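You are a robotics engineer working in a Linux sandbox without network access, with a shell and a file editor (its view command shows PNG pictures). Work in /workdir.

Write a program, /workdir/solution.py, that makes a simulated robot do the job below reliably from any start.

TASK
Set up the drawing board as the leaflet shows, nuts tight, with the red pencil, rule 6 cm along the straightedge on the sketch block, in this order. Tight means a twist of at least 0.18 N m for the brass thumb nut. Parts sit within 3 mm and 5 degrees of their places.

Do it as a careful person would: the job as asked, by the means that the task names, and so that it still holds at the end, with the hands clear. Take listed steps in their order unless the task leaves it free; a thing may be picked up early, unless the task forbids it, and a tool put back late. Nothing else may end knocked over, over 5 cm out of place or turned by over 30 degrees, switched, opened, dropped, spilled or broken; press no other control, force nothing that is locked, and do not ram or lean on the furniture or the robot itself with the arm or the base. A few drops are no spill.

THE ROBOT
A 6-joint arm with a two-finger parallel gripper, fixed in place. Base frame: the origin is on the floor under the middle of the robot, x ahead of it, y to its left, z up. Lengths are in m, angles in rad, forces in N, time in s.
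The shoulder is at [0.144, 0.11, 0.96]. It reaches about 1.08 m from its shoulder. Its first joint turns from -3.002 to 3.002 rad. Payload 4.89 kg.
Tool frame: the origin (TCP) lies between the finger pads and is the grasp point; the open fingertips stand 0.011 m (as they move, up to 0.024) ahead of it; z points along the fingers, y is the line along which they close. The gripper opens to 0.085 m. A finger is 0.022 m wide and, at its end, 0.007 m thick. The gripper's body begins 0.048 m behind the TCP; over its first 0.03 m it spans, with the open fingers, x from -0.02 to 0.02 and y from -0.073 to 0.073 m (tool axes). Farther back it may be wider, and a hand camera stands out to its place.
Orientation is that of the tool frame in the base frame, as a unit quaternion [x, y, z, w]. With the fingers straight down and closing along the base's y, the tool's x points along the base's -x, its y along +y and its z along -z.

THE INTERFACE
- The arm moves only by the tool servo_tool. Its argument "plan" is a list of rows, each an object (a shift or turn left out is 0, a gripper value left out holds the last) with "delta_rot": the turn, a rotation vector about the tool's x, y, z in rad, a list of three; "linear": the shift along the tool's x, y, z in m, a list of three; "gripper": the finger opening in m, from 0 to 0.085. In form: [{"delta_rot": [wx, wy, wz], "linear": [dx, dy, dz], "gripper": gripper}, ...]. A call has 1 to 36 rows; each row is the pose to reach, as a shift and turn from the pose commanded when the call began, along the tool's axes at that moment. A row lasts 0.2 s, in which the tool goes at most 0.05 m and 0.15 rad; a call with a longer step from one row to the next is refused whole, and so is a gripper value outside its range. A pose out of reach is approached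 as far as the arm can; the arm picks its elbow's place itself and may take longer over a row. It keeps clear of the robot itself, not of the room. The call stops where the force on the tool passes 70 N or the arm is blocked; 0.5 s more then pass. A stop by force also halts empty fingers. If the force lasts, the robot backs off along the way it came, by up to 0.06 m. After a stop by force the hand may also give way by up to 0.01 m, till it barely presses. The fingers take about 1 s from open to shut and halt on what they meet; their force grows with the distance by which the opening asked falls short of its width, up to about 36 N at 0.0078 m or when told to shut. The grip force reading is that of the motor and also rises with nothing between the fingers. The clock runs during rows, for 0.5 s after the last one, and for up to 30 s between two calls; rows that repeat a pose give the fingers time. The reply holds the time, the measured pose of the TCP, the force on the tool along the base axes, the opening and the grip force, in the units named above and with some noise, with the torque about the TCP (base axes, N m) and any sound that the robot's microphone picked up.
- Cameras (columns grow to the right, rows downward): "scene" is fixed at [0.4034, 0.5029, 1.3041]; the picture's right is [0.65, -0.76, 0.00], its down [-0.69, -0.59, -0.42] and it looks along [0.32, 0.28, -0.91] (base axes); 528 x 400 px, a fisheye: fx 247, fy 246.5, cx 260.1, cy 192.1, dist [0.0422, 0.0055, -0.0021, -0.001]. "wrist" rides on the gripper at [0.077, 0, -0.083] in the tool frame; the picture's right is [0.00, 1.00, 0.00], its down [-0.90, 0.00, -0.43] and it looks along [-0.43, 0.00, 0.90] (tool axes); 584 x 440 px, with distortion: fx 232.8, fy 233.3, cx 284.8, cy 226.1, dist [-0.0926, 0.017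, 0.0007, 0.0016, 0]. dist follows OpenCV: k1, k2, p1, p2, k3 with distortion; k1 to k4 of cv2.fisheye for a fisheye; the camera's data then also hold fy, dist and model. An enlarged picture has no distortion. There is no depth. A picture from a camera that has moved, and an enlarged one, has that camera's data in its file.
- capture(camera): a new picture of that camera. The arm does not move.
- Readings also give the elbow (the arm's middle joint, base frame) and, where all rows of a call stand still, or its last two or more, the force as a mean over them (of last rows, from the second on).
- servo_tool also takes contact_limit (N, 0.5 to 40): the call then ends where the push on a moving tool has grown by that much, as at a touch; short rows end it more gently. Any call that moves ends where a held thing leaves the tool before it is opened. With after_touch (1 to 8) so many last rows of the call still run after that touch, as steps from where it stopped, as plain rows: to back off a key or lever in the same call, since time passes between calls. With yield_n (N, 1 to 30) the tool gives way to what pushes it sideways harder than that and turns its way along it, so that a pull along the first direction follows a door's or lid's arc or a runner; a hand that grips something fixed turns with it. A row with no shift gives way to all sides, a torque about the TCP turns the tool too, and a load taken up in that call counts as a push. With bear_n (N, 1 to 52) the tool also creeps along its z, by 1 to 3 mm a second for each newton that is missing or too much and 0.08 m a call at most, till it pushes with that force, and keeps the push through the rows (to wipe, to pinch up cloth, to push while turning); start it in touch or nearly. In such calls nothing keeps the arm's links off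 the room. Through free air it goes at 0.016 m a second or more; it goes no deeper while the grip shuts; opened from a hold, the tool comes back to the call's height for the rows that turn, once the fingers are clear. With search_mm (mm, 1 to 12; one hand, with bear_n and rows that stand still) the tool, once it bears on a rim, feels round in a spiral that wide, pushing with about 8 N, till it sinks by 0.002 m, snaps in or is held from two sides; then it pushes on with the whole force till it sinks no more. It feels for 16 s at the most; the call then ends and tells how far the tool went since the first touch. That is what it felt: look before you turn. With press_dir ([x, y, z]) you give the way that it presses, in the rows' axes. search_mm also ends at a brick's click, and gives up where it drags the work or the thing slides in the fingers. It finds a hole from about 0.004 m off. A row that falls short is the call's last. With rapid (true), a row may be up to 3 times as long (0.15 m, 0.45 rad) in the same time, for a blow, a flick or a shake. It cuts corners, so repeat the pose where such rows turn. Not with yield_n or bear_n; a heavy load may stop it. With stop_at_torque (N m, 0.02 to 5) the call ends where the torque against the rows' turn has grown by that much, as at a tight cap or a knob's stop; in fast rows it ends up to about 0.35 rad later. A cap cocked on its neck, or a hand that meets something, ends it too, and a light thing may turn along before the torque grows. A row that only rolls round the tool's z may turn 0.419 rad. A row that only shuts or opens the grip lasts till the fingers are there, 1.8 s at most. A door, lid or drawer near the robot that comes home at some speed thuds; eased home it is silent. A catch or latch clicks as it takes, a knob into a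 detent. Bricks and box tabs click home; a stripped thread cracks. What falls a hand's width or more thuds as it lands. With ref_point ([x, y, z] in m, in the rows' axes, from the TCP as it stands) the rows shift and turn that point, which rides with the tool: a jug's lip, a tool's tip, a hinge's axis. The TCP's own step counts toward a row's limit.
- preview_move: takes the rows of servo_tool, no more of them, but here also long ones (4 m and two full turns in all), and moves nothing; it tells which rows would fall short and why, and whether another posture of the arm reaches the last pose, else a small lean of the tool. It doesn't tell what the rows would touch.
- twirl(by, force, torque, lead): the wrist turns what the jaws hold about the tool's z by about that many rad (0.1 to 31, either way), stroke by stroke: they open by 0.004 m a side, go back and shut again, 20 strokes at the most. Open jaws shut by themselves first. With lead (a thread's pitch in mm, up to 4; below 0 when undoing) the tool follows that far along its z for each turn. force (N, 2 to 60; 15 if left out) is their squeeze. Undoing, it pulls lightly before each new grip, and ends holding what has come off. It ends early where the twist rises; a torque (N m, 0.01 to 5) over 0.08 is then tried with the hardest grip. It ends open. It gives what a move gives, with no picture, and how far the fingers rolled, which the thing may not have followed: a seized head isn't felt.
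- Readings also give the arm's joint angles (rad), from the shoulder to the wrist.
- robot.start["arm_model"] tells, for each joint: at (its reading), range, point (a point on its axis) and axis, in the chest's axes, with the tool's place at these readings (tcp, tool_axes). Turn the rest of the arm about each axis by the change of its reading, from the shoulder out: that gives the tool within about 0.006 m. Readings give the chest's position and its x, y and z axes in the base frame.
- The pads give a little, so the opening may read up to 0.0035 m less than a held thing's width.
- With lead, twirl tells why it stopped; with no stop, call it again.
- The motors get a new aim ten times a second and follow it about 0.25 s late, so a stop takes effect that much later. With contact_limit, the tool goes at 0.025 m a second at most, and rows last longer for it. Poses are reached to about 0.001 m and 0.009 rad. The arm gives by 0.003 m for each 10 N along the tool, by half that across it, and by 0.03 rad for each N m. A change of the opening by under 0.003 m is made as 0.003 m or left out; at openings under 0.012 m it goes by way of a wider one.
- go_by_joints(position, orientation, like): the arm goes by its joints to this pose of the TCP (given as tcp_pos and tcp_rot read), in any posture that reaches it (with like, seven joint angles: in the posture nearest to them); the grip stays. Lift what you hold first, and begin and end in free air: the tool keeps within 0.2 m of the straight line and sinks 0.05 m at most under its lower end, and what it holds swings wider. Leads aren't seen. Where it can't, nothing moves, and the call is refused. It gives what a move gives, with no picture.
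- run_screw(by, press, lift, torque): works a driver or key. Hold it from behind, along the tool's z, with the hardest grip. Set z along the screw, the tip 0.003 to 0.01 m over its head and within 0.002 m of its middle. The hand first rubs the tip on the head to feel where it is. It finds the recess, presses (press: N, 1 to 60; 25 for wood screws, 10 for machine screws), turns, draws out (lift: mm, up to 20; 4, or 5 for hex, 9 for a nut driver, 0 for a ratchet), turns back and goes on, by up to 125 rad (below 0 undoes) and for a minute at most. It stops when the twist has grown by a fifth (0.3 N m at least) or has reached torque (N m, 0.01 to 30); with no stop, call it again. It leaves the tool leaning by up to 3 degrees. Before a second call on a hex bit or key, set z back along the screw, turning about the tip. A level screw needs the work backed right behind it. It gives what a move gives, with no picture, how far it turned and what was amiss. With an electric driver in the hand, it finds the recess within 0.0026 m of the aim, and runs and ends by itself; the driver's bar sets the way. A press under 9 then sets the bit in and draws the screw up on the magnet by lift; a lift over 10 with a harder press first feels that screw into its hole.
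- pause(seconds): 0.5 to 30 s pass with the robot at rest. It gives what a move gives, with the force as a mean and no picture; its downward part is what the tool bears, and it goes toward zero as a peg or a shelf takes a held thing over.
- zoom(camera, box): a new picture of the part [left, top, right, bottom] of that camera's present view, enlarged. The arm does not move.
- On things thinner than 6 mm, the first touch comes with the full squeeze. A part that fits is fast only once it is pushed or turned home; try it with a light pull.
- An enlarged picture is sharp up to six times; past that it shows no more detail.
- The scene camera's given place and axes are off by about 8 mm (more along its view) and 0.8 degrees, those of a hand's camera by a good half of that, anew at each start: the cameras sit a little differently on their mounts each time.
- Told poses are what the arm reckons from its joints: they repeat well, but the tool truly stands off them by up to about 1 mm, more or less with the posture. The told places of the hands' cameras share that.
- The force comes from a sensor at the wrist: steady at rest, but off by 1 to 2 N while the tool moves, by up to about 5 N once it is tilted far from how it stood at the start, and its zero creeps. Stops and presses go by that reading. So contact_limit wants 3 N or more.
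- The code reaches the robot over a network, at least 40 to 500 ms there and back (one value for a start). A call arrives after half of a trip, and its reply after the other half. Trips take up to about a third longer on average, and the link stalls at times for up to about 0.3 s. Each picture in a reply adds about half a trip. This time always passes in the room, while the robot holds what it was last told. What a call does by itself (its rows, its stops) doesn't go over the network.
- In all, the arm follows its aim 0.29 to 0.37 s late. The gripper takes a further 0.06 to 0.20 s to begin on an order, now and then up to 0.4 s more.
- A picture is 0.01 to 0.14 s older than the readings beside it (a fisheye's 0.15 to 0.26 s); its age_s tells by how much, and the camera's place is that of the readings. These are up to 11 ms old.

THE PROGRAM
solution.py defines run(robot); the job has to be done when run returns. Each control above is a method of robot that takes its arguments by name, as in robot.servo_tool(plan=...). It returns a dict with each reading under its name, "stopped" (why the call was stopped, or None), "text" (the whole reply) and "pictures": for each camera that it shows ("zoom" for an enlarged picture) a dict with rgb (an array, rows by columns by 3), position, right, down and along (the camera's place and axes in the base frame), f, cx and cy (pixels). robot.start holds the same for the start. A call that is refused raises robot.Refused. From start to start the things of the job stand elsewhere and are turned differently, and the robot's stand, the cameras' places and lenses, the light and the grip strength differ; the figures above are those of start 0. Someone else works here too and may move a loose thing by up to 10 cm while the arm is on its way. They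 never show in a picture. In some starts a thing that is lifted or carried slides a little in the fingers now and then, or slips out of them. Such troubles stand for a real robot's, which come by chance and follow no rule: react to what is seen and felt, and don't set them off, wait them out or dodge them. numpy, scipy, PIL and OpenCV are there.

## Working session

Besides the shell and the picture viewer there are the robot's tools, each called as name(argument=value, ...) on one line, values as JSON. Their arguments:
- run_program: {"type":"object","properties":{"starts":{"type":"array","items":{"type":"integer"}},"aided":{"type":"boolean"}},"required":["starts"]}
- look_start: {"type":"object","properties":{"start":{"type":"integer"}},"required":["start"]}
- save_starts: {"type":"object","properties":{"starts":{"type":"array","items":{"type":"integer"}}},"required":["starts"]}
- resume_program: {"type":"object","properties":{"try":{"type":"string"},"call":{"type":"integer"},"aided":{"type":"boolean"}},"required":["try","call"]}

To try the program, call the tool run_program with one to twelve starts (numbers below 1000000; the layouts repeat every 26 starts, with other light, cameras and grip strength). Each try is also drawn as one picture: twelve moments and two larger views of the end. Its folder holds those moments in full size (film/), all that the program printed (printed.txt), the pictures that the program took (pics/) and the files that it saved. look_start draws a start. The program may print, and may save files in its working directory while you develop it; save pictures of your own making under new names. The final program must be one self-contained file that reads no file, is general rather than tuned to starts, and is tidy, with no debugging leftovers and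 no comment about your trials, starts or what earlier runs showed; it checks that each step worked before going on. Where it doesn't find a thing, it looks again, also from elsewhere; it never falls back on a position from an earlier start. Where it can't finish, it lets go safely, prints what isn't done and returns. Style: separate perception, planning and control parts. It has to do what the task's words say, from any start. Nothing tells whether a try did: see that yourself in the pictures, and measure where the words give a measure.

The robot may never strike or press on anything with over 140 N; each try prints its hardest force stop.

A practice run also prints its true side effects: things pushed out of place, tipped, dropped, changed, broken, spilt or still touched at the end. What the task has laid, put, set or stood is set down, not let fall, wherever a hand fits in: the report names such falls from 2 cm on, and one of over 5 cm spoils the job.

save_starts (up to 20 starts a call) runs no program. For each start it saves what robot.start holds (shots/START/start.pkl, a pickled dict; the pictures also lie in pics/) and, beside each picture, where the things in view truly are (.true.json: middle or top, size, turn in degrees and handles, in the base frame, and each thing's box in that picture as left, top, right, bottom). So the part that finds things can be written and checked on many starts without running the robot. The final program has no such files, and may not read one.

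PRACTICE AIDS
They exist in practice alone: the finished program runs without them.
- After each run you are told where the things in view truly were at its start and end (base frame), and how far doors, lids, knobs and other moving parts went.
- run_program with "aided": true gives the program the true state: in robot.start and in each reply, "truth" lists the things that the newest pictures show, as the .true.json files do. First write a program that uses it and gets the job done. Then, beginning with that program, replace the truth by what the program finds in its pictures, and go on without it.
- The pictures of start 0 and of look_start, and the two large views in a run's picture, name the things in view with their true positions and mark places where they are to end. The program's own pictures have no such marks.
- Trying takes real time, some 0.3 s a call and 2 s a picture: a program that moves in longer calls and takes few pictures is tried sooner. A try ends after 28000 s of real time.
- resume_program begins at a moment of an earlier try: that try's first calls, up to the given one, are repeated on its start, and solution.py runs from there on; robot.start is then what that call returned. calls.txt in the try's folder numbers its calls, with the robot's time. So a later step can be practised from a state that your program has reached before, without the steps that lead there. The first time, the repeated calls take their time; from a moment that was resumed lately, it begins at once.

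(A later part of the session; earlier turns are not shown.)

```bash
cd /workdir && cat src/c_see.py | tail -n +331
```

```text
    return found


def sightings(views, colour, heights, length, width, slack):
    """Places where two views agree on such a patch, the best agreed first, each with the way it lies."""
    seen = [[(view.pose[:3, 3], unit(spot - view.pose[:3, 3]), way)
             for spot, way in patches(view, colour, heights[0] + 0.02, length, width)] for view in views]
    found = []
    for one, other in itertools.combinations(seen, 2):
        for (a, ray_a, way), (b, ray_b, _) in itertools.product(one, other):
            if angle_between(ray_a, ray_b) > 0.2:
                s, t = np.linalg.lstsq(np.c_[ray_a, -ray_b], b - a, rcond=None)[0]
                near_a, near_b = a + s * ray_a, b + t * ray_b
                if np.linalg.norm(near_a - near_b) < slack and heights[0] < near_a[2] < heights[1]:
                    found.append(((near_a + near_b) / 2, way))
    groups = []
    while found:
        spots = np.array([spot for spot, _ in found])
        near = np.linalg.norm(spots[:, None] - spots, axis=2) < 2 * slack
        best = near.sum(1).argmax()
        groups.append((np.median(spots[near[best]], 0), found[best][1]))
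        found = [f for f, taken in zip(found, near[best]) if not taken]
    return groups


def attitudes(shape, way):
    """The turns in which a thing may be found, the likeliest first."""
    if not shape.is_round:
        return [rot(UP * (np.arctan2(way[1], way[0]) + s * np.pi / 2)) for s in SIDES]
    if shape is PENCIL:
        return [np.eye(3), swing(UP, way), swing(UP, -way)]
    around = [rot(UP * a) @ way for a in np.arange(6) * np.pi / 3]
    tilts = (0.7, 1.5, 2.4) if shape is NUT else (1.45,)
    return [np.eye(3), rot(EX * np.pi)] + [rot(np.cross(UP, side) * tilt) for tilt in tilts for side in around]


def identify(views, shapes, spot, way, others, enough):
    """The thing of one of these shapes that best explains what is seen at a spot, and its support."""
    best = None, 0.0
    for rank, turns in enumerate(itertools.zip_longest(*(attitudes(shape, way) for shape in shapes))):
        for shape, turn in zip(shapes, turns):
            for slide in () if turn is None else (0, 0.0125) if shape is PENCIL else (0,):
                guess = Thing(shape, pose(spot - turn @ (shape.middle + UP * slide), turn))
                thing, share = fit(views, guess, others, 0.006 if shape in (NUT, PEG) else 0.014,
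                                   turn=0.5 if shape.is_round else (0.001, 0.001, 0.3) if shape is KIT else 0.2)
                upside_down = lean(thing.at) > 2
                if share > best[1] + (0.08 if upside_down else 0.02 if rank else 0) and not (
                        upside_down and shape is PENCIL):
                    best = thing, share
        if best[1] > enough and best[0].shape.is_round:
            break
    return best


def showing(views, point, others=(), most=4):
    """The views that have a free sight of a point, the nearest first."""
    point = np.array([point])
    free = [v for v in views if v.shows(v.project(point))[0] and not hidden(point, v.pose[:3, 3], others)[0]]
    return sorted(free, key=lambda v: np.linalg.norm(point - v.pose[:3, 3]) / v.focal[0])[:most]


def lead_darkness(views, pencil, others):
    """How much darker than its surroundings the spot is where a pencil's lead would be; middling if it is hidden."""
    axis, lead, found = pencil.at[:3, 2], apply(pencil.at, (0, 0, 0.0015)), []
    for view in showing(views, lead, others):
        side = unit(np.cross(axis, view.pose[:3, 3] - lead))
        across = np.outer(np.linspace(-0.003, 0.003, 25), side)
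        spots = lead + np.linspace(-0.002, 0.002, 9)[:, None, None] * axis + across
        light = cv2.blur(np.log(read_at(view.smooth, view.project(spots)).mean(2) + 5), (1, 3))
        found.append((np.minimum(light[:, :-14], light[:, 14:]) - light[:, 7:-7]).max())
    return np.percentile(found, 25) if found else 0.2


def slipped(held, tool):
    """Where a held thing may have got to by sliding between the pads, or, if it is long, by swinging there."""
    long = held.shape is PENCIL
    swings = [tool @ pose(turn=rot(EY * pitch)) @ inverse(tool) for pitch in ((0, -0.2, 0.2) if long else (0,))]
    return [held.moved(pose(-UP * slide) @ turn) for turn in swings
            for slide in (np.arange(-0.012, 0.05, 0.012) if long else (0, 0.008, 0.018))]


def in_hand(view, held, others):
    """A held thing as a view shows it."""
    long = held.shape is PENCIL
    frame = view.tool if long else pose(held.middle, view.tool[:3, :3])
    seen, share = fit([view], held, others, 0.007, (0.0008, 0.0004, 0.003), (0.002, 0.02, 0.002), frame)
    if share < (0.92 if long else 0.5):
        across = 0.0006 if long and abs(held.at[:3, 2] @ frame[:3, 0]) < 0.2 else 0.004
        other, rival = max((fit([view], guess, others, 0.012, (across, 0.0004, 0.006), (0.002, 0.3, 0.002), frame)
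                            for guess in slipped(held, view.tool)), key=lambda result: result[1])
        seen, share = (other, rival) if rival > share + (0.06 if long else 0.12) else (seen, share)
    return seen if share > 0.35 else held


SURE = 0.52
SIGNS = [((KIT,), (0.08, 0.16), (0.02, 0.07), 0.012),
         ((BLOCK,), (0.08, 0.2), (0.012, 0.05), 0.015),
         ((STRAIGHTEDGE,), (0.07, 0.16), (0.007, 0.035), 0.012),
         ((PENCIL,), (0.03, 0.2), (0.005, 0.025), 0.008),
         ((NUT, PEG), (0.009, 0.065), (0.007, 0.04), 0.005)]


class Scene:
    """Where the things are believed to be."""

    def __init__(self, board):
        self.things = [Thing(BOARD, board)]

    def all(self, *shapes):
        return [thing for thing in self.things if thing.shape in shapes]

    def loose(self, *shapes):
        return [thing for thing in self.all(*shapes) if not thing.fitted]

    def one(self, shape):
        if not self.all(shape):
            raise Blocked(f'the {shape.name} is not to be seen')
        return self.all(shape)[0]

    def without(self, *things):
        return [thing for thing in self.things if thing not in things]

    @property
    def board(self):
        return self.things[0].at

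    @property
    def holder(self):
        """The pose of a pencil that stands in its holder."""
        return self.one(KIT).at @ pose(HOLDER_BOTTOM)

    @property
    def table_height(self):
        return self.board[2, 3] - BOARD_HEIGHT - MAT_HEIGHT

    def move_board(self, to):
        by = to @ inverse(self.board)
        for thing in self.things:
            if thing.fitted or thing.shape is BOARD:
                thing.at = by @ thing.at

    def track_board(self, views, held=()):
        """Follows small shifts of the board. Tells whether the views show it there."""
        board, share = fit(views, self.things[0], [*self.things[1:], *held], 0.004,
                           (0.002, 0.002, 0.0001), (0.0002, 0.0002, 0.01))
        if share > 0.35:
            self.move_board(level_pose(board.at[:3, 3], heading(board.at)))
        return share > 0.35

    def measure(self, thing, close, wide):
        """Brings a thing's pose up to date from close-ups; drops it if they do not show it."""
        others, small = self.without(thing), thing.shape in (NUT, PEG)

        def refit(guess, reach=0.005):
            return fit(close if small else close + wide, guess, others, reach, 0.8 * reach, 0.2)

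        def merit(result):
            lowest = min(result[0].corners, key=lambda corner: corner[2])
            return result[1] - 30 * max(0, self.floor_under(lowest + 0.005 * UP, thing) - lowest[2] - 0.001)

        best, share = refit(thing)
        if small and (share < 0.7 or lean(best.at) > 0.17):
            other, rival = identify(close, [thing.shape], thing.middle, EX, others, 0.9)
            best, share = (other, rival) if rival > share + 0.02 else (best, share)
        if share < 0.62 and not thing.shape.is_round:
            slid = [refit(thing.moved(pose(thing.at[:3, 1] * by)), 0.01) for by in (-0.01, 0, 0.01)]
            best, share = max((best, share), *slid, key=lambda result: result[1])
        if thing.shape is NUT:
            best, share = max((best, share), refit(best.overturned()), key=merit)
        if thing.shape is PENCIL and lean(best.at) > 0.3:
            best = max(best, best.overturned(), key=lambda pencil: lead_darkness(close, pencil, others))
        if share < 0.42:
            self.things = others
            raise Trouble(f'the {thing.shape.name} is not where it was')
        thing.at = best.at
        self.settle(thing)
        return share

    def settle(self, thing):
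        """Corrects a pose by what a thing rests on: the holder's bottom, or a level floor."""
        at = thing.at
        if thing.shape is PENCIL:
            bottom = self.holder[:3, 3]
            if lean(at) < 0.1 and np.linalg.norm(at[:2, 3] - bottom[:2]) < 0.01:
                thing.at = shifted(at, at[:3, 2] * (bottom[2] - at[2, 3]))
        elif lean(at) < {NUT: 0.17, STRAIGHTEDGE: 0.065}.get(thing.shape, 0.04):
            turn = rot(UP * heading(at))
            foot = thing.middle - turn @ thing.shape.middle
            floor = self.floor_under(foot + 0.003 * UP, thing)
            thing.at = pose(np.r_[foot[:2], floor if abs(floor - foot[2]) < 0.002 else foot[2]], turn)

    def floor_under(self, point, thing=None):
        """The height of what lies under a point."""
        column = np.array([(point[0], point[1], z) for z in np.arange(self.table_height, point[2], 0.00025)])
        top = self.table_height
        for other in self.without(thing) if len(column) else ():
            for piece in other.shape.solids:
                inside = piece.distance(apply(inverse(other.at), column)) <= 0
                top = max([top, *column[inside, 2]])
        return top

    def update(self, views, kinds):
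        """Brings the things of these kinds up to date. Gives the spots that want a closer look."""
        doubts = []
        for shapes, length, width, slack in (sign for sign in SIGNS if set(sign[0]) & set(kinds)):
            before = self.loose(*shapes)
            self.things = self.without(*before)
            unseen = [old for old in before if not self.confirm(views, old)]
            heights = self.table_height - 0.003, self.table_height + 0.12
            for spot, way in sightings(views, shapes[0].pieces[0].colour, heights, length, width, slack):
                missing = [shape for shape in shapes if len(self.all(shape)) < shape.count]
                if missing and all(np.linalg.norm(spot - known.middle) > 0.016 for known in self.all(*shapes)):
                    thing, share = identify(showing(views, spot), missing, spot, way, self.things, 0.62)
                    if not self.admit(thing, share) and share > 0.2:
                        doubts.append((share, spot, shapes))
            for old in unseen:
                if len(showing(views, old.middle, self.things)) < 2 and len(self.all(old.shape)) < old.shape.count:
                    self.things.append(old)
        return [(spot, shapes) for _, spot, shapes in sorted(doubts, key=lambda d: -d[0])]

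    def lacks(self, shapes):
        return any(len(self.all(shape)) < shape.count for shape in shapes)

    def confirm(self, views, old):
        """Keeps a thing if the views show it where it was."""
        near = showing(views, old.middle)
        thing, share = fit(near, old, self.things, 0.004, 0.003, 0.01 if old.shape is KIT else 0.1)
        if len(near) < 2 or share < 0.4:
            return False
        if np.linalg.norm(thing.corners - old.corners, axis=1).max() > 0.004:
            old.at = thing.at
        self.things.append(old)
        return True

    def admit(self, thing, share):
        """Adds a thing that is well seen, lies above the table and is not one already known."""
        if share < SURE or not -0.006 < thing.corners[:, 2].min() - self.table_height < 0.07:
            return False
        if thing.shape in (NUT, PEG) and any(other.distance(thing.skin) < -0.002 for other in self.all(NUT, PEG)):
            return False
        self.things.append(thing)
        return True


def line_length(view, edge):
    """The length of the longest unbroken stroke on the paper beside an edge, which runs along y."""
    along, across = np.arange(-0.055, 0.055, 0.00025), np.arange(-0.0045, -0.0004, 0.0002)
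    spots = apply(edge, box(across, along, [0])).reshape(len(across), len(along), 3)
    light = np.log(read_at(view.smooth, view.project(spots))[..., 1] + 3)
    light -= np.median(light[:4], axis=0)
    darker = (np.median(light[:, np.abs(along) > 0.042], axis=1, keepdims=True) - light).max(0)
    marked = darker > max(0.08, 0.4 * np.percentile(darker, 70))
    marked = cv2.morphologyEx(marked[None].astype(np.uint8), cv2.MORPH_CLOSE, np.ones((1, 3), np.uint8))[0]
    return 0.00025 * max(len(list(run)) * bool(on) for on, run in itertools.groupby(marked))
```

```bash
cd /workdir && cat src/d_plan.py
```

```text
# ======================================================================================
# Planning
# ======================================================================================

class Reach:
    """Which poses the arm can take, from the lengths of its links."""

    def __init__(self, start):
        model = start['arm_model']
        base, shoulder, _, elbow, wrist, bend, flange = np.array(model['point']) + start['chest position']
        sideways = np.array(model['axis'][1])
        links = [np.linalg.norm(np.cross(b - a, sideways)) for a, b in ((shoulder, elbow), (elbow, wrist))]
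        self.base, self.length = base, sum(links) - 0.012
        self.offset, self.step = (bend - base) @ sideways, (flange - bend) @ np.array(model['axis'][5])
        self.most_roll = model['range'][6][1] - 0.045
        self.hand = (np.array(model['tcp']) + start['chest position'] - bend) @ np.array(model['axis'][6])

    def bearing(self, tool):
        """The first joint's angle at a pose."""
        x, y, _ = tool[:3, 3] - self.hand * tool[:3, 2] - self.base
        return np.arctan2(y, x) - np.arcsin(self.offset / max(np.hypot(x, y), 2 * self.offset))

    def yaw(self, tool):
        """The hand's yaw, counted on from the middle of the wrist's range."""
        return self.bearing(tool) + wrap(tool_yaw(tool) - self.bearing(tool))

    def allows(self, tool):
        """Whether the wrist is within the arm's length at a pose, and the last joint within its range."""
        bearing = self.bearing(tool)
        sideways, yaw = rot(UP * bearing) @ EY, self.yaw(tool) - bearing
        bend = unit(np.cross(tool[:3, 2], sideways))
        wrist = tool[:3, 3] - self.hand * tool[:3, 2] - self.base - self.offset * sideways - abs(self.step) * bend
        roll = yaw + wrap(np.arctan2(-bend @ tool[:3, 1], -bend @ tool[:3, 0]) - yaw)
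        return 0.2 < np.linalg.norm(wrist) < self.length and max(abs(yaw), abs(roll)) < self.most_roll

    def drawn_in(self, tool):
        """The pose, shifted towards the robot till it is in reach."""
        inward = unit((self.base - tool[:3, 3]) * (1, 1, 0))
        return next((T for T in (shifted(tool, inward * d) for d in np.arange(0, 0.3, 0.01)) if self.allows(T)), tool)

    def between(self, start, end, stride, swivel):
        """Poses on the straight way to another, starting and ending softly, the wrist within its range."""
        a, b = (np.r_[T[:3, 3], self.yaw(T), tool_tilt(T)] for T in (start, end))
        change = b - a
        count = max(np.linalg.norm(change[:3]) / stride, (abs(change[3]) + np.linalg.norm(change[4:])) / swivel)
        t = np.linspace(0, 1, int(1.5 * count) + 2)[1:, None]
        return [pose(x[:3], tool_turn(x[3], x[4:])) for x in a + change * t * t * (3 - 2 * t)]


def backed(tool, by):
    return shifted(tool, -by * tool[:3, 2])


def slope(tool):
    """The angle between the fingers and straight down."""
    return np.arctan2(np.hypot(*tool[:2, 2]), -tool[2, 2])


def clearance(things, points, within=0.02):
    for thing in things:
        within = thing.distance(points, within)
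    return within


def elbow_room(things, points):
    """How far each point is from whatever stands higher than the points do."""
    room = np.full(len(points), 0.3)
    for thing in things:
        for piece in thing.shape.solids:
            if apply(thing.at, piece.corners)[:, 2].max() > points[:, 2].min():
                room = np.minimum(room, piece.distance(apply(inverse(thing.at), points)))
    return room


def squared_up(thing):
    """A round thing's pose, turned about its own axis so that its y is level."""
    if not thing.shape.is_round:
        return thing.at
    axis = thing.at[:3, 2]
    level = unit(np.cross(UP, axis)) if np.hypot(*axis[:2]) > 0.06 else unit(np.cross(axis, EX))
    return pose(thing.at[:3, 3], np.c_[np.cross(level, axis), level, axis])


def spun(at):
    """A pose in each of 24 turns about its own z."""
    return [at @ level_pose((0, 0, 0), yaw) for yaw in np.arange(24) * np.pi / 12]


def side_grasps(shape, pitches, asides):
    """Poses of the tool that grip a thing across its width, each with what speaks against it."""
    tip, found = fingertip(shape.width), []
    for pitch, aside, (rank, (point, bite)) in itertools.product(np.radians(pitches), asides, enumerate(shape.holds)):
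        turn = rot(UP * (0 if shape.is_round else np.pi / 2)) @ FINGERS_DOWN @ rot(EY * pitch)
        tool = pose(point + turn @ (aside, 0, bite - tip), turn)
        x, _, z = apply(inverse(tool), shape.face).T
        under_pads = np.sum((np.abs(x) < 0.0105) & (z > -0.013) & (z < tip - 0.0005))
        found.append((tool, under_pads, 0.8 * abs(pitch) + 0.04 * rank + 8 * abs(point[1]) + 40 * abs(aside)))
    most = max(under_pads for tool, under_pads, _ in found if slope(tool) < 0.01)
    least = 4 if shape.is_round else 0.3 * most
    return [(tool, cost + max(0, 1 - under_pads / most)) for tool, under_pads, cost in found if under_pads >= least]


def end_grasps(shape, asides):
    """The same for a grip from end to end, which gets a small round thing away from a wall that it lies along."""
    bites = (0.0052, 0.003, -0.001, -0.004) if shape is NUT else (0.0052, 0.003)
    return [(pose(UP * shape.height / 2, rot(EX * side * np.pi / 2)) @ pose((aside, 0, bite - fingertip(shape.height))),
             2.5 + 40 * abs(aside) - 100 * bite) for side in SIDES for aside in asides for bite in bites]


@functools.cache
def grasps(shape):
    """All poses of the tool in a thing's frame, and what speaks against each."""
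    asides = (0, 0.004, -0.004, 0.008, -0.008) if shape.is_round else (0,)
    found = side_grasps(shape, np.arange(-180, 180, 7.5), asides)
    if shape in (NUT, PEG):
        found += end_grasps(shape, asides)
    spins = spun(np.eye(4))[::1 if shape.is_round else 12]
    tools, costs = zip(*((spin @ tool, cost) for tool, cost in found for spin in spins))
    return np.array(tools), np.array(costs)


Transfer = collections.namedtuple('Transfer', 'grasp opening goal cost')
HOVER, STEEPEST = 0.05, 1.0
KIT_FROM_BOARD = pose((0.035, -0.22, -BOARD_HEIGHT))
TURNING_SPOTS = [(0, 0, 0), (-0.1, -0.16, 0), (-0.08, 0.16, 0)]
LYING = [rot(UP * yaw) @ rot(EY * np.pi / 2) for yaw in np.arange(8) * np.pi / 4]


class Planner:
    """Chooses grasps, ways and places to look from, keeping clear of what the scene holds."""

    def __init__(self, reach, scene):
        self.reach, self.scene = reach, scene

    def obstacles(self, *but):
        kit = self.scene.all(KIT)
        table = kit[0].at if kit else self.scene.board @ KIT_FROM_BOARD
        return self.scene.without(*but) + [Thing(TABLE, table)]

    @property
    def travel_height(self):
        """The TCP's height at which the fingertips pass over a pencil that stands in its holder."""
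        return self.scene.table_height + 0.2

    def crowding(self, tool, opening, thing, others):
        """What speaks against bringing the open hand to a thing at this pose; infinite if it does not fit."""
        if slope(tool) > STEEPEST or not all(self.reach.allows(backed(tool, d)) for d in (0, HOVER)):
            return np.inf
        hand, everything = hand_skin(opening), others + [thing]
        shut = apply(tool, hand_skin(thing.width(tool) + 0.006))
        if min(clearance(everything, apply(tool, hand), 0.002), clearance(everything, shut, 0.002)) < 0.0014:
            return np.inf
        room = min(clearance(everything, apply(shifted(backed(tool, d), 0.005 * UP), hand), 0.006)
                   for d in (0, 0.015, 0.03, HOVER, 0.09))
        return np.inf if room < 0.0014 else 0.5 * slope(tool) + 3 * (1 - room / 0.006) ** 2

    def turn_cost(self, tool):
        return 0.06 * (self.reach.yaw(tool) - self.reach.bearing(tool)) ** 2

    def ruling_cost(self, tool, edge):
        """The edge and the drag push the tip aslant; fingers that close that way do not let the pencil swing."""
        push = unit(edge[:3, 0] + edge[:3, 1])
        return self.turn_cost(tool) + abs(tool[:3, 0] @ push) if self.reach.allows(tool) else np.inf

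    def best_goal(self, shape, grasp, goals, others):
        """Of the poses that a thing may be put at, the one that suits this grasp best, and its cost."""
        best = np.inf, None
        for goal in sorted(goals, key=lambda g: self.turn_cost(g @ grasp)):
            cost = self.turn_cost(goal @ grasp)
            if cost + 0.5 * slope(goal @ grasp) + 0.05 < best[0]:
                tool, thing = goal @ grasp, Thing(shape, goal)
                cost += self.crowding(tool, thing.width(tool) + 0.012, thing, others)
                best = (cost, goal) if cost < best[0] else best
        return best

    def transfer(self, thing, choices, shunned=(), slack=0.05, others=None):
        """The best way to take a thing to a pose of the first choice that can be had, or None."""
        at, shape, others = squared_up(thing), thing.shape, others or self.obstacles(thing)
        tools, costs = grasps(shape)

        @functools.cache
        def taking(k):
            tool = at @ tools[k]
            cost, opening = min((self.crowding(tool, opening, thing, others), opening)
                                for opening in thing.width(tool) + np.array([0.014, 0.008]))
            return cost + self.turn_cost(tool) + sum(np.linalg.norm(tool - old) < 0.5 for old in shunned), opening

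        for goals in choices:
            slopes = np.arccos(np.clip(-np.array([at, *goals])[:, 2, :3] @ tools[:, :3, 2].T, -1, 1))
            first, last = slopes[0], slopes[1:].min(0)
            bounds = np.where(np.maximum(first, last) < STEEPEST, costs + 0.5 * (first + last), np.inf)
            best, least = None, np.inf
            for k in np.argsort(bounds, kind='stable'):
                if bounds[k] >= least - slack:
                    break
                cost, opening = taking(k)
                if costs[k] + cost + 0.5 * last[k] < least:
                    putting, goal = self.best_goal(shape, tools[k], goals, others)
                    if costs[k] + cost + putting < least:
                        least = costs[k] + cost + putting
                        best = Transfer(tools[k], opening, goal, least)
            if best:
                return best
        return None

    def resting_spots(self, thing, others):
        """Three spots of the mat, well apart, that are near a thing and leave room round it."""
        grid = box(*(np.arange(MAT.low[k], MAT.high[k], 0.01) for k in (0, 1)), [0])
        spots = apply(self.scene.one(KIT).at, grid)
        room = np.c_[(grid - MAT.low)[:, :2], (MAT.high - grid)[:, :2], elbow_room(others, spots + 0.004 * UP)].min(1)
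        costs = np.linalg.norm(spots - thing.middle, axis=1) + 6 * np.maximum(0, thing.shape.size / 2 + 0.04 - room)
        for _ in range(3):
            spot = spots[costs.argmin()]
            costs[np.linalg.norm(spots - spot, axis=1) < 0.1] = np.inf
            yield spot

    def rests(self, thing):
        """Where a thing may be set down for the time being, the handiest first; each a choice of like poses."""
        shape, others = thing.shape, self.obstacles(thing)
        if shape is PENCIL:
            yield spun(self.scene.holder)
        turns = {NUT: [np.eye(3), *LYING, rot(EX * np.pi)], PEG: [np.eye(3), *LYING], PENCIL: LYING}
        for spot, turn in itertools.product(self.resting_spots(thing, others),
                                            turns.get(shape, [rot(UP * heading(thing.at))])):
            corners = shape.corners @ turn.T
            spare = 0.004 if abs(turn[2, 2]) < 0.5 else 0
            at = pose(spot - np.r_[(corners.min(0) + corners.max(0))[:2] / 2, corners[:, 2].min() - spare], turn)
            if clearance(others, Thing(shape, shifted(at, 0.015 * UP)).skin) > 0.012:
                yield spun(at) if shape.is_round else [at]

    def stages(self, thing, goals):
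        """Where to take a thing next: to its goal, else to a rest, first those from which it best gets there."""
        def prospect(k):
            onward = self.transfer(Thing(thing.shape, rests[k][0]), [goals], slack=0.5, others=self.obstacles(thing))
            return (onward.cost if onward else 20) + 0.15 * k

        yield goals
        if self.transfer(thing, [[squared_up(thing)]], slack=99):
            rests = list(self.rests(thing))
            yield from (rests[k] for k in sorted(range(len(rests)), key=prospect))

    def raking(self, thing):
        """How shut fingers, pressed on a thing's top, roll it out of a tight place: their pose and stroke, or None."""
        others, hand, core = self.obstacles(thing), hand_skin(0), apply(thing.at, thing.shape.face) + 0.002 * UP
        before, top = elbow_room(others, core), thing.corners[:, 2].max()
        spots = core[np.linspace(0.1 * len(core), 0.9 * len(core), 5).astype(int)]
        yaws, options = heading(squared_up(thing)) + np.arange(8) * np.pi / 4, []
        for yaw, lap in itertools.product(yaws, np.arange(3, 19) / 1000):
            way = rot(UP * yaw) @ EX
            after = elbow_room(others, core + way * lap)
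            gain = np.mean(np.minimum(after, 0.035) - np.minimum(before, 0.035))
            if gain > 0.0005 and after.min() > min(before.min(), thing.width() / 2) - 0.001:
                options += [(gain - 0.01 * np.linalg.norm(spot - thing.middle), 2 * lap * way,
                             pose(np.r_[spot[:2], top + fingertip(0)] + way * (0.011 - lap), tool_turn(yaw + turn)))
                            for spot in spots for turn in (0, np.pi)]
        for _, stroke, tool in sorted(options, key=lambda option: -option[0]):
            stops = tool, shifted(tool, stroke / 2), shifted(tool, stroke), backed(tool, HOVER)
            if all(self.reach.allows(T) and clearance(others, apply(T, hand), 0.002) > 0.0013 for T in stops):
                return tool, stroke
        return None

    def lift(self, tool, load):
        """Where to take a thing first: just clear of all, straight up or back along the fingers if that is freer."""
        others, points = self.obstacles(), np.vstack([hand_skin(load.width()), load.skin])

        def room(way):
            return min(clearance(others, apply(shifted(tool, way * d), points), 0.004) for d in (0.012, 0.025))

        way = UP if slope(tool) < 0.05 or room(UP) >= room(-tool[:3, 2]) - 0.0005 else -tool[:3, 2]
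        ups = [shifted(tool, way * height / way[2]) for height in np.arange(0.014, 0.08, 0.004)]
        return self.reach.drawn_in(next((T for T in ups if clearance(others, apply(T, load.skin)) > 0.01), ups[-1]))

    def route(self, start, end, opening, load):
        """The stops of a free way between two poses; without a load it passes over everything.

        A load that is to be stood up or laid down is turned before it is carried off.
        """
        others = self.obstacles()
        points = np.vstack([hand_skin(round(opening, 3))[::2]] + ([load.skin] if load else []))
        wanted = min([0.012] + [clearance(others, apply(T, points)) - 0.001 for T in (start, end)])
        far = np.linalg.norm(end[:2, 3] - start[:2, 3]) > 0.02 or np.linalg.norm(end[:3, :3] - start[:3, :3]) > 0.2
        lowest = max(start[2, 3], end[2, 3], self.travel_height if far and not load else 0)
        tipping = load and abs(lean(start @ load.at) - lean(end @ load.at)) > 0.5
        spots = [start[:3, 3] if tipping else None, *apply(self.scene.board, TURNING_SPOTS)]
        options = itertools.product(np.arange(0, 0.2, 0.015), range(len(spots)), (False, True))
        best, most = None, -np.inf
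        for rise, k, slanting in sorted(options, key=lambda o: o[0] + 0.04 * bool(o[1]) + 0.01 * o[2]):
            height = lowest + rise
            ups = [backed(T, (height - T[2, 3]) / np.cos(slope(T))) if slanting else shifted(T, UP * (height - T[2, 3]))
                   for T in (start, end)]
            turning = [] if spots[k] is None else [pose(np.r_[spots[k][:2], height], T[:3, :3]) for T in (start, end)]
            stops = [self.reach.drawn_in(T) for T in (ups[0], *turning, ups[1])] + [end]
            room = 0.012
            for T in (T for a, b in zip([start] + stops, stops) for T in self.reach.between(a, b, 0.016, 0.13)):
                room = clearance(others, apply(T, points), room)
                if room <= most:
                    break
            if room >= wanted:
                return stops
            if room > most:
                best, most = stops, room
        if most < 0.001:
            raise Trouble('there is no free way')
        return best

    def lowered(self, way, opening, load):
        """The same way, let down as far as it stays free, so that the load could not fall far."""
        others, points = self.obstacles(), np.vstack([hand_skin(round(opening, 3))[::2], load.skin])
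        margin = 0.01 + 0.04 * load.shape.size

        def least_height(tool):
            while (spare := clearance(others, apply(tool, points), margin + 0.03) - margin) > 0.002:
                tool = shifted(tool, -UP * spare)
            return tool[2, 3]

        heights = np.array([way[0][2, 3], *map(least_height, way[1:-1]), way[-1][2, 3]])
        apart = np.abs(np.subtract.outer(*[np.arange(len(way))] * 2))
        heights = (heights - 0.007 * np.maximum(apart - 1, 0)).max(1)
        return [shifted(T, UP * min(0, height - T[2, 3])) for T, height in zip(way, heights)]

    def stand(self, mount, eye, points):
        """The pose of the tool with the camera at a place and these points in its free field."""
        yaw = np.arctan2(*(points.mean(0) - self.reach.base)[1::-1])
        toward = (points - eye) @ rot(UP * yaw)
        ahead = np.arctan2(toward[:, 0], -toward[:, 2])
        for most in (0.55, 0.35, 0.15, -0.05):
            turn = tool_turn(yaw, -rot(UP * yaw) @ EY * min(max(0, ahead.max() - most), ahead.min() + 0.27))
            tool = pose(eye - turn @ mount[:3, 3], turn)
            tool = shifted(tool, UP * max(0, self.travel_height - tool[2, 3]))
            if self.reach.allows(tool):
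                break
        return tool

    def stands(self, mount, points, thing=None):
        """Three poses from which these points are seen well, far apart."""
        others, hand, found = self.obstacles(thing), hand_skin(0.085)[::3], []
        target = points.mean(0) if thing is None else thing.middle
        around = target + 0.012 * np.vstack([np.eye(3)[:2], -np.eye(3)[:2], UP]) + 0.004 * UP
        for radius, angle in [(0, 0), *itertools.product((0.08, 0.15, 0.24, 0.32), np.arange(12) * np.pi / 6)]:
            eye = np.r_[target[:2] + radius * np.array([np.cos(angle), np.sin(angle)]), self.travel_height + 0.085]
            tool = self.stand(mount, eye, points)
            if self.reach.allows(tool) and clearance(others, apply(tool, hand)) > 0.015:
                found.append((tool, unit(eye - target), hidden(around, eye, others).mean() + 0.3 * slope(tool)
                              + 5 * max(0, radius - 0.15)))
        if len(found) < 3:
            raise Trouble('there is no place to look from')
        best = max(itertools.combinations(found, 3),
                   key=lambda c: np.linalg.norm(np.cross(c[1][1] - c[0][1], c[2][1] - c[0][1])) ** 0.5
                   - 0.5 * sum(option[2] for option in c))
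        return [option[0] for option in best]
```

```bash
cd /workdir && cat src/e_control.py; cat src/z_dev.py
```

```text
# ======================================================================================
# Control
# ======================================================================================

class Arm:
    """Moves, touches, grips and pictures. load is the thing held, in the tool frame."""

    def __init__(self, robot):
        self.robot, self.reach, self.eye, self.load = robot, Reach(robot.start), Eye(), None
        self.read(robot.start)
        self.aim = self.pose
        self.last_view = View(robot.start['pictures']['wrist'], self.eye, self.pose, self.opening)
        self.mount = inverse(self.pose) @ self.last_view.told

    def call(self, name, **arguments):
        try:
            return getattr(self.robot, name)(**arguments)
        except self.robot.Refused as refusal:
            raise Trouble(f'a call was refused ({refusal})') from None

    def read(self, reply):
        self.pose = pose(reply['tcp_pos'], Rotation.from_quat(reply['tcp_rot']).as_matrix())
        self.opening, self.stopped = reply['grip_width'], reply['stopped'] or ''
        self.force = np.array(reply.get('mean force', reply['wrist_force']))
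        return reply

    @property
    def held(self):
        return self.load.moved(self.pose)

    def send(self, rows, end, **options):
        """Runs rows that lead to a pose, and keeps track of what the arm aims at."""
        self.read(self.call('servo_tool', plan=rows, **options))
        lag = np.clip(end[:3, 3] - self.pose[:3, 3], -0.0006, 0.0006)
        twist = np.clip(rotvec(end[:3, :3] @ self.pose[:3, :3].T), -0.005, 0.005)
        self.aim = self.pose if self.stopped else pose(self.pose[:3, 3] + lag, rot(twist) @ self.pose[:3, :3])
        if self.load and ('left the tool' in self.stopped or self.opening < self.load.width() - 0.005):
            name, self.load = self.load.shape.name, None
            raise Trouble(f'the {name} left the fingers')

    def follow(self, poses, **options):
        """Runs through poses, a row each, till the last one or a stop."""
        while poses:
            rows = []
            for step in (inverse(self.aim) @ T for T in poses[:36]):
                if rows and np.linalg.norm(rotvec(step[:3, :3])) > 2.5:
                    break
                rows.append(dict(linear=step[:3, 3].tolist(), delta_rot=rotvec(step[:3, :3]).tolist()))
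            self.send(rows, poses[len(rows) - 1], **options)
            if self.stopped or np.linalg.norm(poses[len(rows) - 1][:3, 3] - self.pose[:3, 3]) > 0.004:
                return
            poses = poses[len(rows):]

    def way(self, *stops):
        """The rows of a move through these poses, slower with a load."""
        pace = (0.013, 0.08) if self.load else (0.042, 0.12)
        return [T for a, b in zip((self.aim, *stops), stops) for T in self.reach.between(a, b, *pace)]

    def run(self, way):
        """A move through free air."""
        self.follow(way + way[-1:])
        if self.stopped or np.linalg.norm(way[-1][:3, 3] - self.pose[:3, 3]) > 0.006:
            raise Trouble(f'a move fell short ({self.stopped or "out of reach"})')

    def go(self, *stops):
        self.run(self.way(*stops))

    def settle(self, tool, point=(0, 0, 0)):
        """Brings a point that rides with the tool to its place as nearly as the arm can."""
        place, target = apply(tool, point), tool
        for _ in range(3):
            self.go(target)
            if np.abs(apply(self.pose, point) - place).max() < 0.0006 and (
                    np.linalg.norm(rotvec(tool[:3, :3] @ self.pose[:3, :3].T)) < 0.01):
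                break
            target = pose(place - self.pose[:3, :3] @ point, tool[:3, :3])

    def touch(self, shift, force, stride=0.001):
        """A slow straight move. Tells whether it met something."""
        count = int(np.linalg.norm(shift) / stride) + 1
        self.follow([shifted(self.aim, shift * k / count) for k in range(1, count + 1)], contact_limit=force)
        return bool(self.stopped)

    def bear(self, poses, force, **options):
        """Runs through poses with a steady push downward."""
        self.follow(poses, bear_n=force, press_dir=(-UP @ self.pose[:3, :3]).tolist(), **options)

    def feel_for_hole(self):
        """Bears on a rim and feels round till the load sinks in."""
        self.bear([self.aim] * 10, 6, search_mm=3)

    def grip(self, opening):
        self.send([dict(gripper=float(opening))], self.aim)

    def feel(self):
        """The force on the tool at rest."""
        self.read(self.call('pause', seconds=0.6))
        return self.force

    def roll(self, angle, **options):
        """Turns the hand about its own axis. Tells whether it went all the way."""
        parts = np.linspace(0, angle, int(abs(angle) / 0.4) + 2)[1:]
        self.send([dict(delta_rot=[0, 0, part]) for part in parts.tolist()],
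                  self.aim @ level_pose((0, 0, 0), angle), **options)
        return not self.stopped

    def twirl(self, angle, torque):
        """Screws on what lies between the fingers. Tells whether the torque was reached."""
        self.read(self.call('twirl', by=angle, torque=torque, lead=1.0))
        self.aim = self.pose
        return 'torque asked' in self.stopped

    def rule(self, inward, along):
        """Feels for the paper and then for the edge beside the pencil's tip, and draws along that edge."""
        if not self.touch(-UP * 0.016, 3):
            raise Trouble('the pencil does not meet the paper')
        self.go(shifted(self.aim, UP * 0.0013))
        free = self.feel()
        for _ in range(14):
            self.follow([shifted(self.aim, inward * 0.0007)] * 2)
            if (free - self.feel()) @ inward > 1.5:
                break
        else:
            raise Trouble('the pencil does not meet the straightedge')
        push = float(np.clip(4 + free[2], 2.5, 6.5))
        self.bear([self.aim] * 8, push)
        stroke = [along * min(1, k / 32) + inward * 0.0007 * min(1, k / 3) for k in range(1, 35)]
        self.bear([shifted(self.aim, shift) for shift in stroke], push)
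        self.go(shifted(self.aim, UP * 0.003 - inward * 0.001), shifted(self.aim, UP * 0.02 - inward * 0.004))

    def look(self):
        picture = self.call('capture', camera='wrist')['pictures']['wrist']
        self.last_view = View(picture, self.eye, self.pose, self.opening)
        return self.last_view

    def zoom(self, points):
        """A picture that just holds these points."""
        lens = self.last_view
        pixels = lens.project(apply(lens.told @ inverse(self.pose @ self.mount), points))
        share = max(1 / 6, *((np.ptp(pixels, axis=0) + 24) / lens.size))
        if share > 0.7:
            return self.look()
        corner = np.clip((pixels.min(0) + pixels.max(0) - share * lens.size) / 2, 0, (1 - share) * lens.size)
        reply = self.call('zoom', camera='wrist', box=[int(v) for v in (*corner, *(corner + share * lens.size))])
        return View(reply['pictures']['zoom'], self.eye, self.pose, self.opening)


# ---- development hooks ----
import pickle as _pk, time as _tm, traceback as _tb, base64 as _b64
np.set_printoptions(precision=4, suppress=True, linewidth=200)
_F = None; _ST = dict(t=0, calls=0, pics=0, truth=None, job=None); _VIEWS = []; _STATES = []
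def _log(*a):
    global _F
    if _F is None: _F = open('dev.txt', 'w')
    _F.write(f"[{_ST['t']:.0f} c{_ST['calls']} p{_ST['pics']}] " + ' '.join(str(x) for x in a) + '\n'); _F.flush()
_print = print
def print(*a):
    import sys
    _log('PRINT', *a); _print(*a)
    if sys.exc_info()[0] and sys.exc_info()[0] is not Trouble: _log(_tb.format_exc())
def _desc(t):
    j = _ST['job']; B = j.scene.board if j and j.scene else np.eye(4); r = inverse(B) @ t.at
    return f"{t.shape.name} {(r[:3,3]*1000).round(1)} lean {np.degrees(lean(r)):.1f} yaw {np.degrees(heading(r)):.1f}"
class _Robot:
    def __init__(s, r): s.r = r; s.start = r.start; s.Refused = r.Refused
    def __getattr__(s, n):
        def f(**k):
            if _ST['t'] > 3300: raise SystemError('time cap')
            o = getattr(s.r, n)(**k); _ST['calls'] += 1; _ST['t'] = o.get('time', _ST['t'])
            if n in ('capture', 'zoom'):
                _ST['pics'] += 1; a = _ST['job'].arm
                p = dict(list(o['pictures'].values())[0]); p['rgb'] = cv2.imencode('.jpg', p['rgb'], [cv2.IMWRITE_JPEG_QUALITY, 95, cv2.IMWRITE_JPEG_SAMPLING_FACTOR, cv2.IMWRITE_JPEG_SAMPLING_FACTOR_444])[1]
                sc = _ST['job'].scene
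                _VIEWS.append(dict(pic=p, T=a.pose, w=a.opening, truth=o.get('truth'), things=[(t.shape.name, t.at) for t in (sc.things if sc else []) + ([a.held] if a.load else [])]))
            if o.get('truth'): _ST['truth'] = o['truth']
            _ST['M'] = o.get('ft_torque')
            if o.get('stopped') or n == 'twirl' or 'bear_n' in k or 'sound' in str(o.keys()) or n == 'pause':
                _log('  ', n, (o.get('stopped') or '').split(';')[0][:60], o.get('tcp_pos'), 'F', o.get('mean force', o.get('wrist_force')), 'M', o.get('ft_torque'), 'w', o.get('grip_width'), {q: v for q, v in o.items() if 'sound' in q or 'roll' in q or 'heard' in q})
            return o
        return f
def _wrap(cls, name, after=None, before=None):
    g = getattr(cls, name)
    def f(s, *a, **k):
        if before: _log(name, '>', before(s, *a, **k))
        r = g(s, *a, **k)
        if after: _log(name, '=', after(s, r, *a, **k))
        return r
    setattr(cls, name, f)
_fit = fit
def fit(*a, **k):
    r = _fit(*a, **k); _ST['share'] = round(r[1], 2); return r
def _state(j): return _pk.dumps(dict(seat=j.arm.eye.seat, gains=j.arm.eye.gains, start={k: v for k, v in j.arm.robot.start.items()}, things=[(t.shape.name, t.at, t.fitted) for t in j.scene.things]))
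def _mark(j, name):
    if j.scene and not j.arm.load:
        d = _pk.loads(_state(j)); d['start'] = None; _STATES.append((_ST['calls'], name, d))
    return ''
_wrap(Job, 'find_board', lambda s, r: f"{s.scene.board[:3,3]} yaw {np.degrees(heading(s.scene.board)):.2f} seat {s.arm.eye.seat[:3,3]*1000}")
_wrap(Job, 'survey', lambda s, r, sh, *a: '; '.join(_desc(t) for t in s.scene.loose(*sh)))
_wrap(Job, 'examine', lambda s, r, t: f"{_desc(t)} s{r:.2f}")
_wrap(Scene, 'track_board', lambda s, r, *a: f"{r} {s.board[:3,3]} yaw {np.degrees(heading(s.board)):.2f} s{_ST['share']}")
_wrap(Job, 'take', lambda s, r, t, p: f"{_desc(t)} s{_ST['share']} w {s.arm.opening} load {s.arm.load.at[:3,3]*1000}", lambda s, t, p: f"slope {np.degrees(slope(squared_up(t)@p.grasp)):.0f}>{np.degrees(slope(p.goal@p.grasp)):.0f} open {p.opening:.3f} yaw {np.degrees(s.arm.reach.yaw(squared_up(t)@p.grasp)):.0f}>{np.degrees(s.arm.reach.yaw(p.goal@p.grasp)):.0f} grasp {p.grasp[:3,3]*1000}")
_rl = Job.regard_load
def _regard(s):
    a = s.arm.load.at; _rl(s); b = s.arm.load.at
    _log('regard', f"s{_ST['share']} shift {(b[:3,3]-a[:3,3])*1000} turn {np.degrees(rotvec(b[:3,:3]@a[:3,:3].T)).round(1)}")
Job.regard_load = _regard
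_wrap(Arm, 'touch', lambda s, r, *a: f"{r} " + (_desc(s.held) if s.load else str(s.pose[:3, 3])))
for _n in ('fit_part', 'screw_on', 'push_in_peg', 'rule_line', 'return_pencil'):
    _wrap(Job, _n, lambda s, r, *a: bool(r), lambda s, *a, _n=_n: _mark(s, _n))
_wrap(Job, 'rake', lambda s, r, t, *a: _desc(t), lambda s, t, T, st: f'{_desc(t)} stroke {st*1000} tool {T[:3,3]}')
_wrap(Job, 'recover', None, lambda s: '')
_wrap(Arm, 'roll', lambda s, r, a, *x, **k: f"{a:.1f} {r} M {_ST.get('M')}")
_wrap(Job, 'sight_lug', lambda s, r, *a: f"off {r[1]*1000} s{_ST['share']}")
_wrap(Job, 'park', None, lambda s, g: _desc(Thing(s.arm.load.shape, g)))
_DROP = {}; _carry = Job.carry
def _drop(s, at):
    arm = s.arm; sh = arm.load.shape
    if not _DROP.get(sh.name): return _carry(s, at)
    _DROP[sh.name] -= 1; rng = np.random.default_rng(int(abs(arm.pose[0, 3]) * 1e6))
    stops = s.planner.route(arm.aim, s.tool_for(at), arm.opening, arm.load)
    poses = s.planner.lowered(arm.way(*stops), arm.opening, arm.load)
    arm.follow(poses[:max(1, int(len(poses) * rng.uniform(0.1, 0.8)))])
    if sh.is_round:
        m = arm.held.middle
        for _ in range(20):
            T = pose(m + UP * 0.005, rot(rot(UP * rng.uniform(0, 6.3)) @ EX * (0.85 if sh is NUT else 0.2))) @ shifted(arm.aim, -m)
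            if arm.reach.allows(T) and clearance(s.planner.obstacles(), apply(T, hand_skin(0.05))) > 0.004: arm.go(T); break
    _log('DROP', _desc(arm.held)); arm.load = None; arm.grip(0.05)
    raise Trouble('forced drop')
Job.carry = _drop
_SH = {s.name: s for s in (BOARD, KIT, BLOCK, STRAIGHTEDGE, PENCIL, NUT, PEG)}
def run(robot):
    r = _Robot(robot); t0 = _tm.time(); job = None
    try:
        if _RESUME:
            o = robot.pause(seconds=0.5); c = robot.capture(camera='wrist'); d = min(_pk.loads(_b64.b64decode(_RESUME)), key=lambda d: abs(d['t'] - o['time'])); _ST['calls'] = d['call'] + 2
            r.start = dict(o, arm_model=d['arm_model'], pictures=c['pictures']); r.start['chest position'] = d['chest']
        job = _ST['job'] = Job(r)
        if _RESUME:
            job.arm.eye.seat, job.arm.eye.gains = d['seat'], d['gains']
            job.scene = Scene(d['things'][0][1]); job.planner = Planner(job.arm.reach, job.scene)
            job.scene.things = [Thing(_SH[n], at) for n, at, _ in d['things']]
            for t, (_, _, f) in zip(job.scene.things, d['things']): t.fitted = f
        exec(_CODE, dict(globals(), job=job, arm=job.arm, robot=r))
    except Exception:
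        _log(_tb.format_exc()); _print(_tb.format_exc()[-400:])
    _log('END real', round(_tm.time() - t0))
    _pk.dump(dict(views=_VIEWS, states=_STATES, seat=job.arm.eye.seat, gains=job.arm.eye.gains, arm_model=r.start['arm_model'], chest=r.start['chest position']), open('log.pkl', 'wb'))
```

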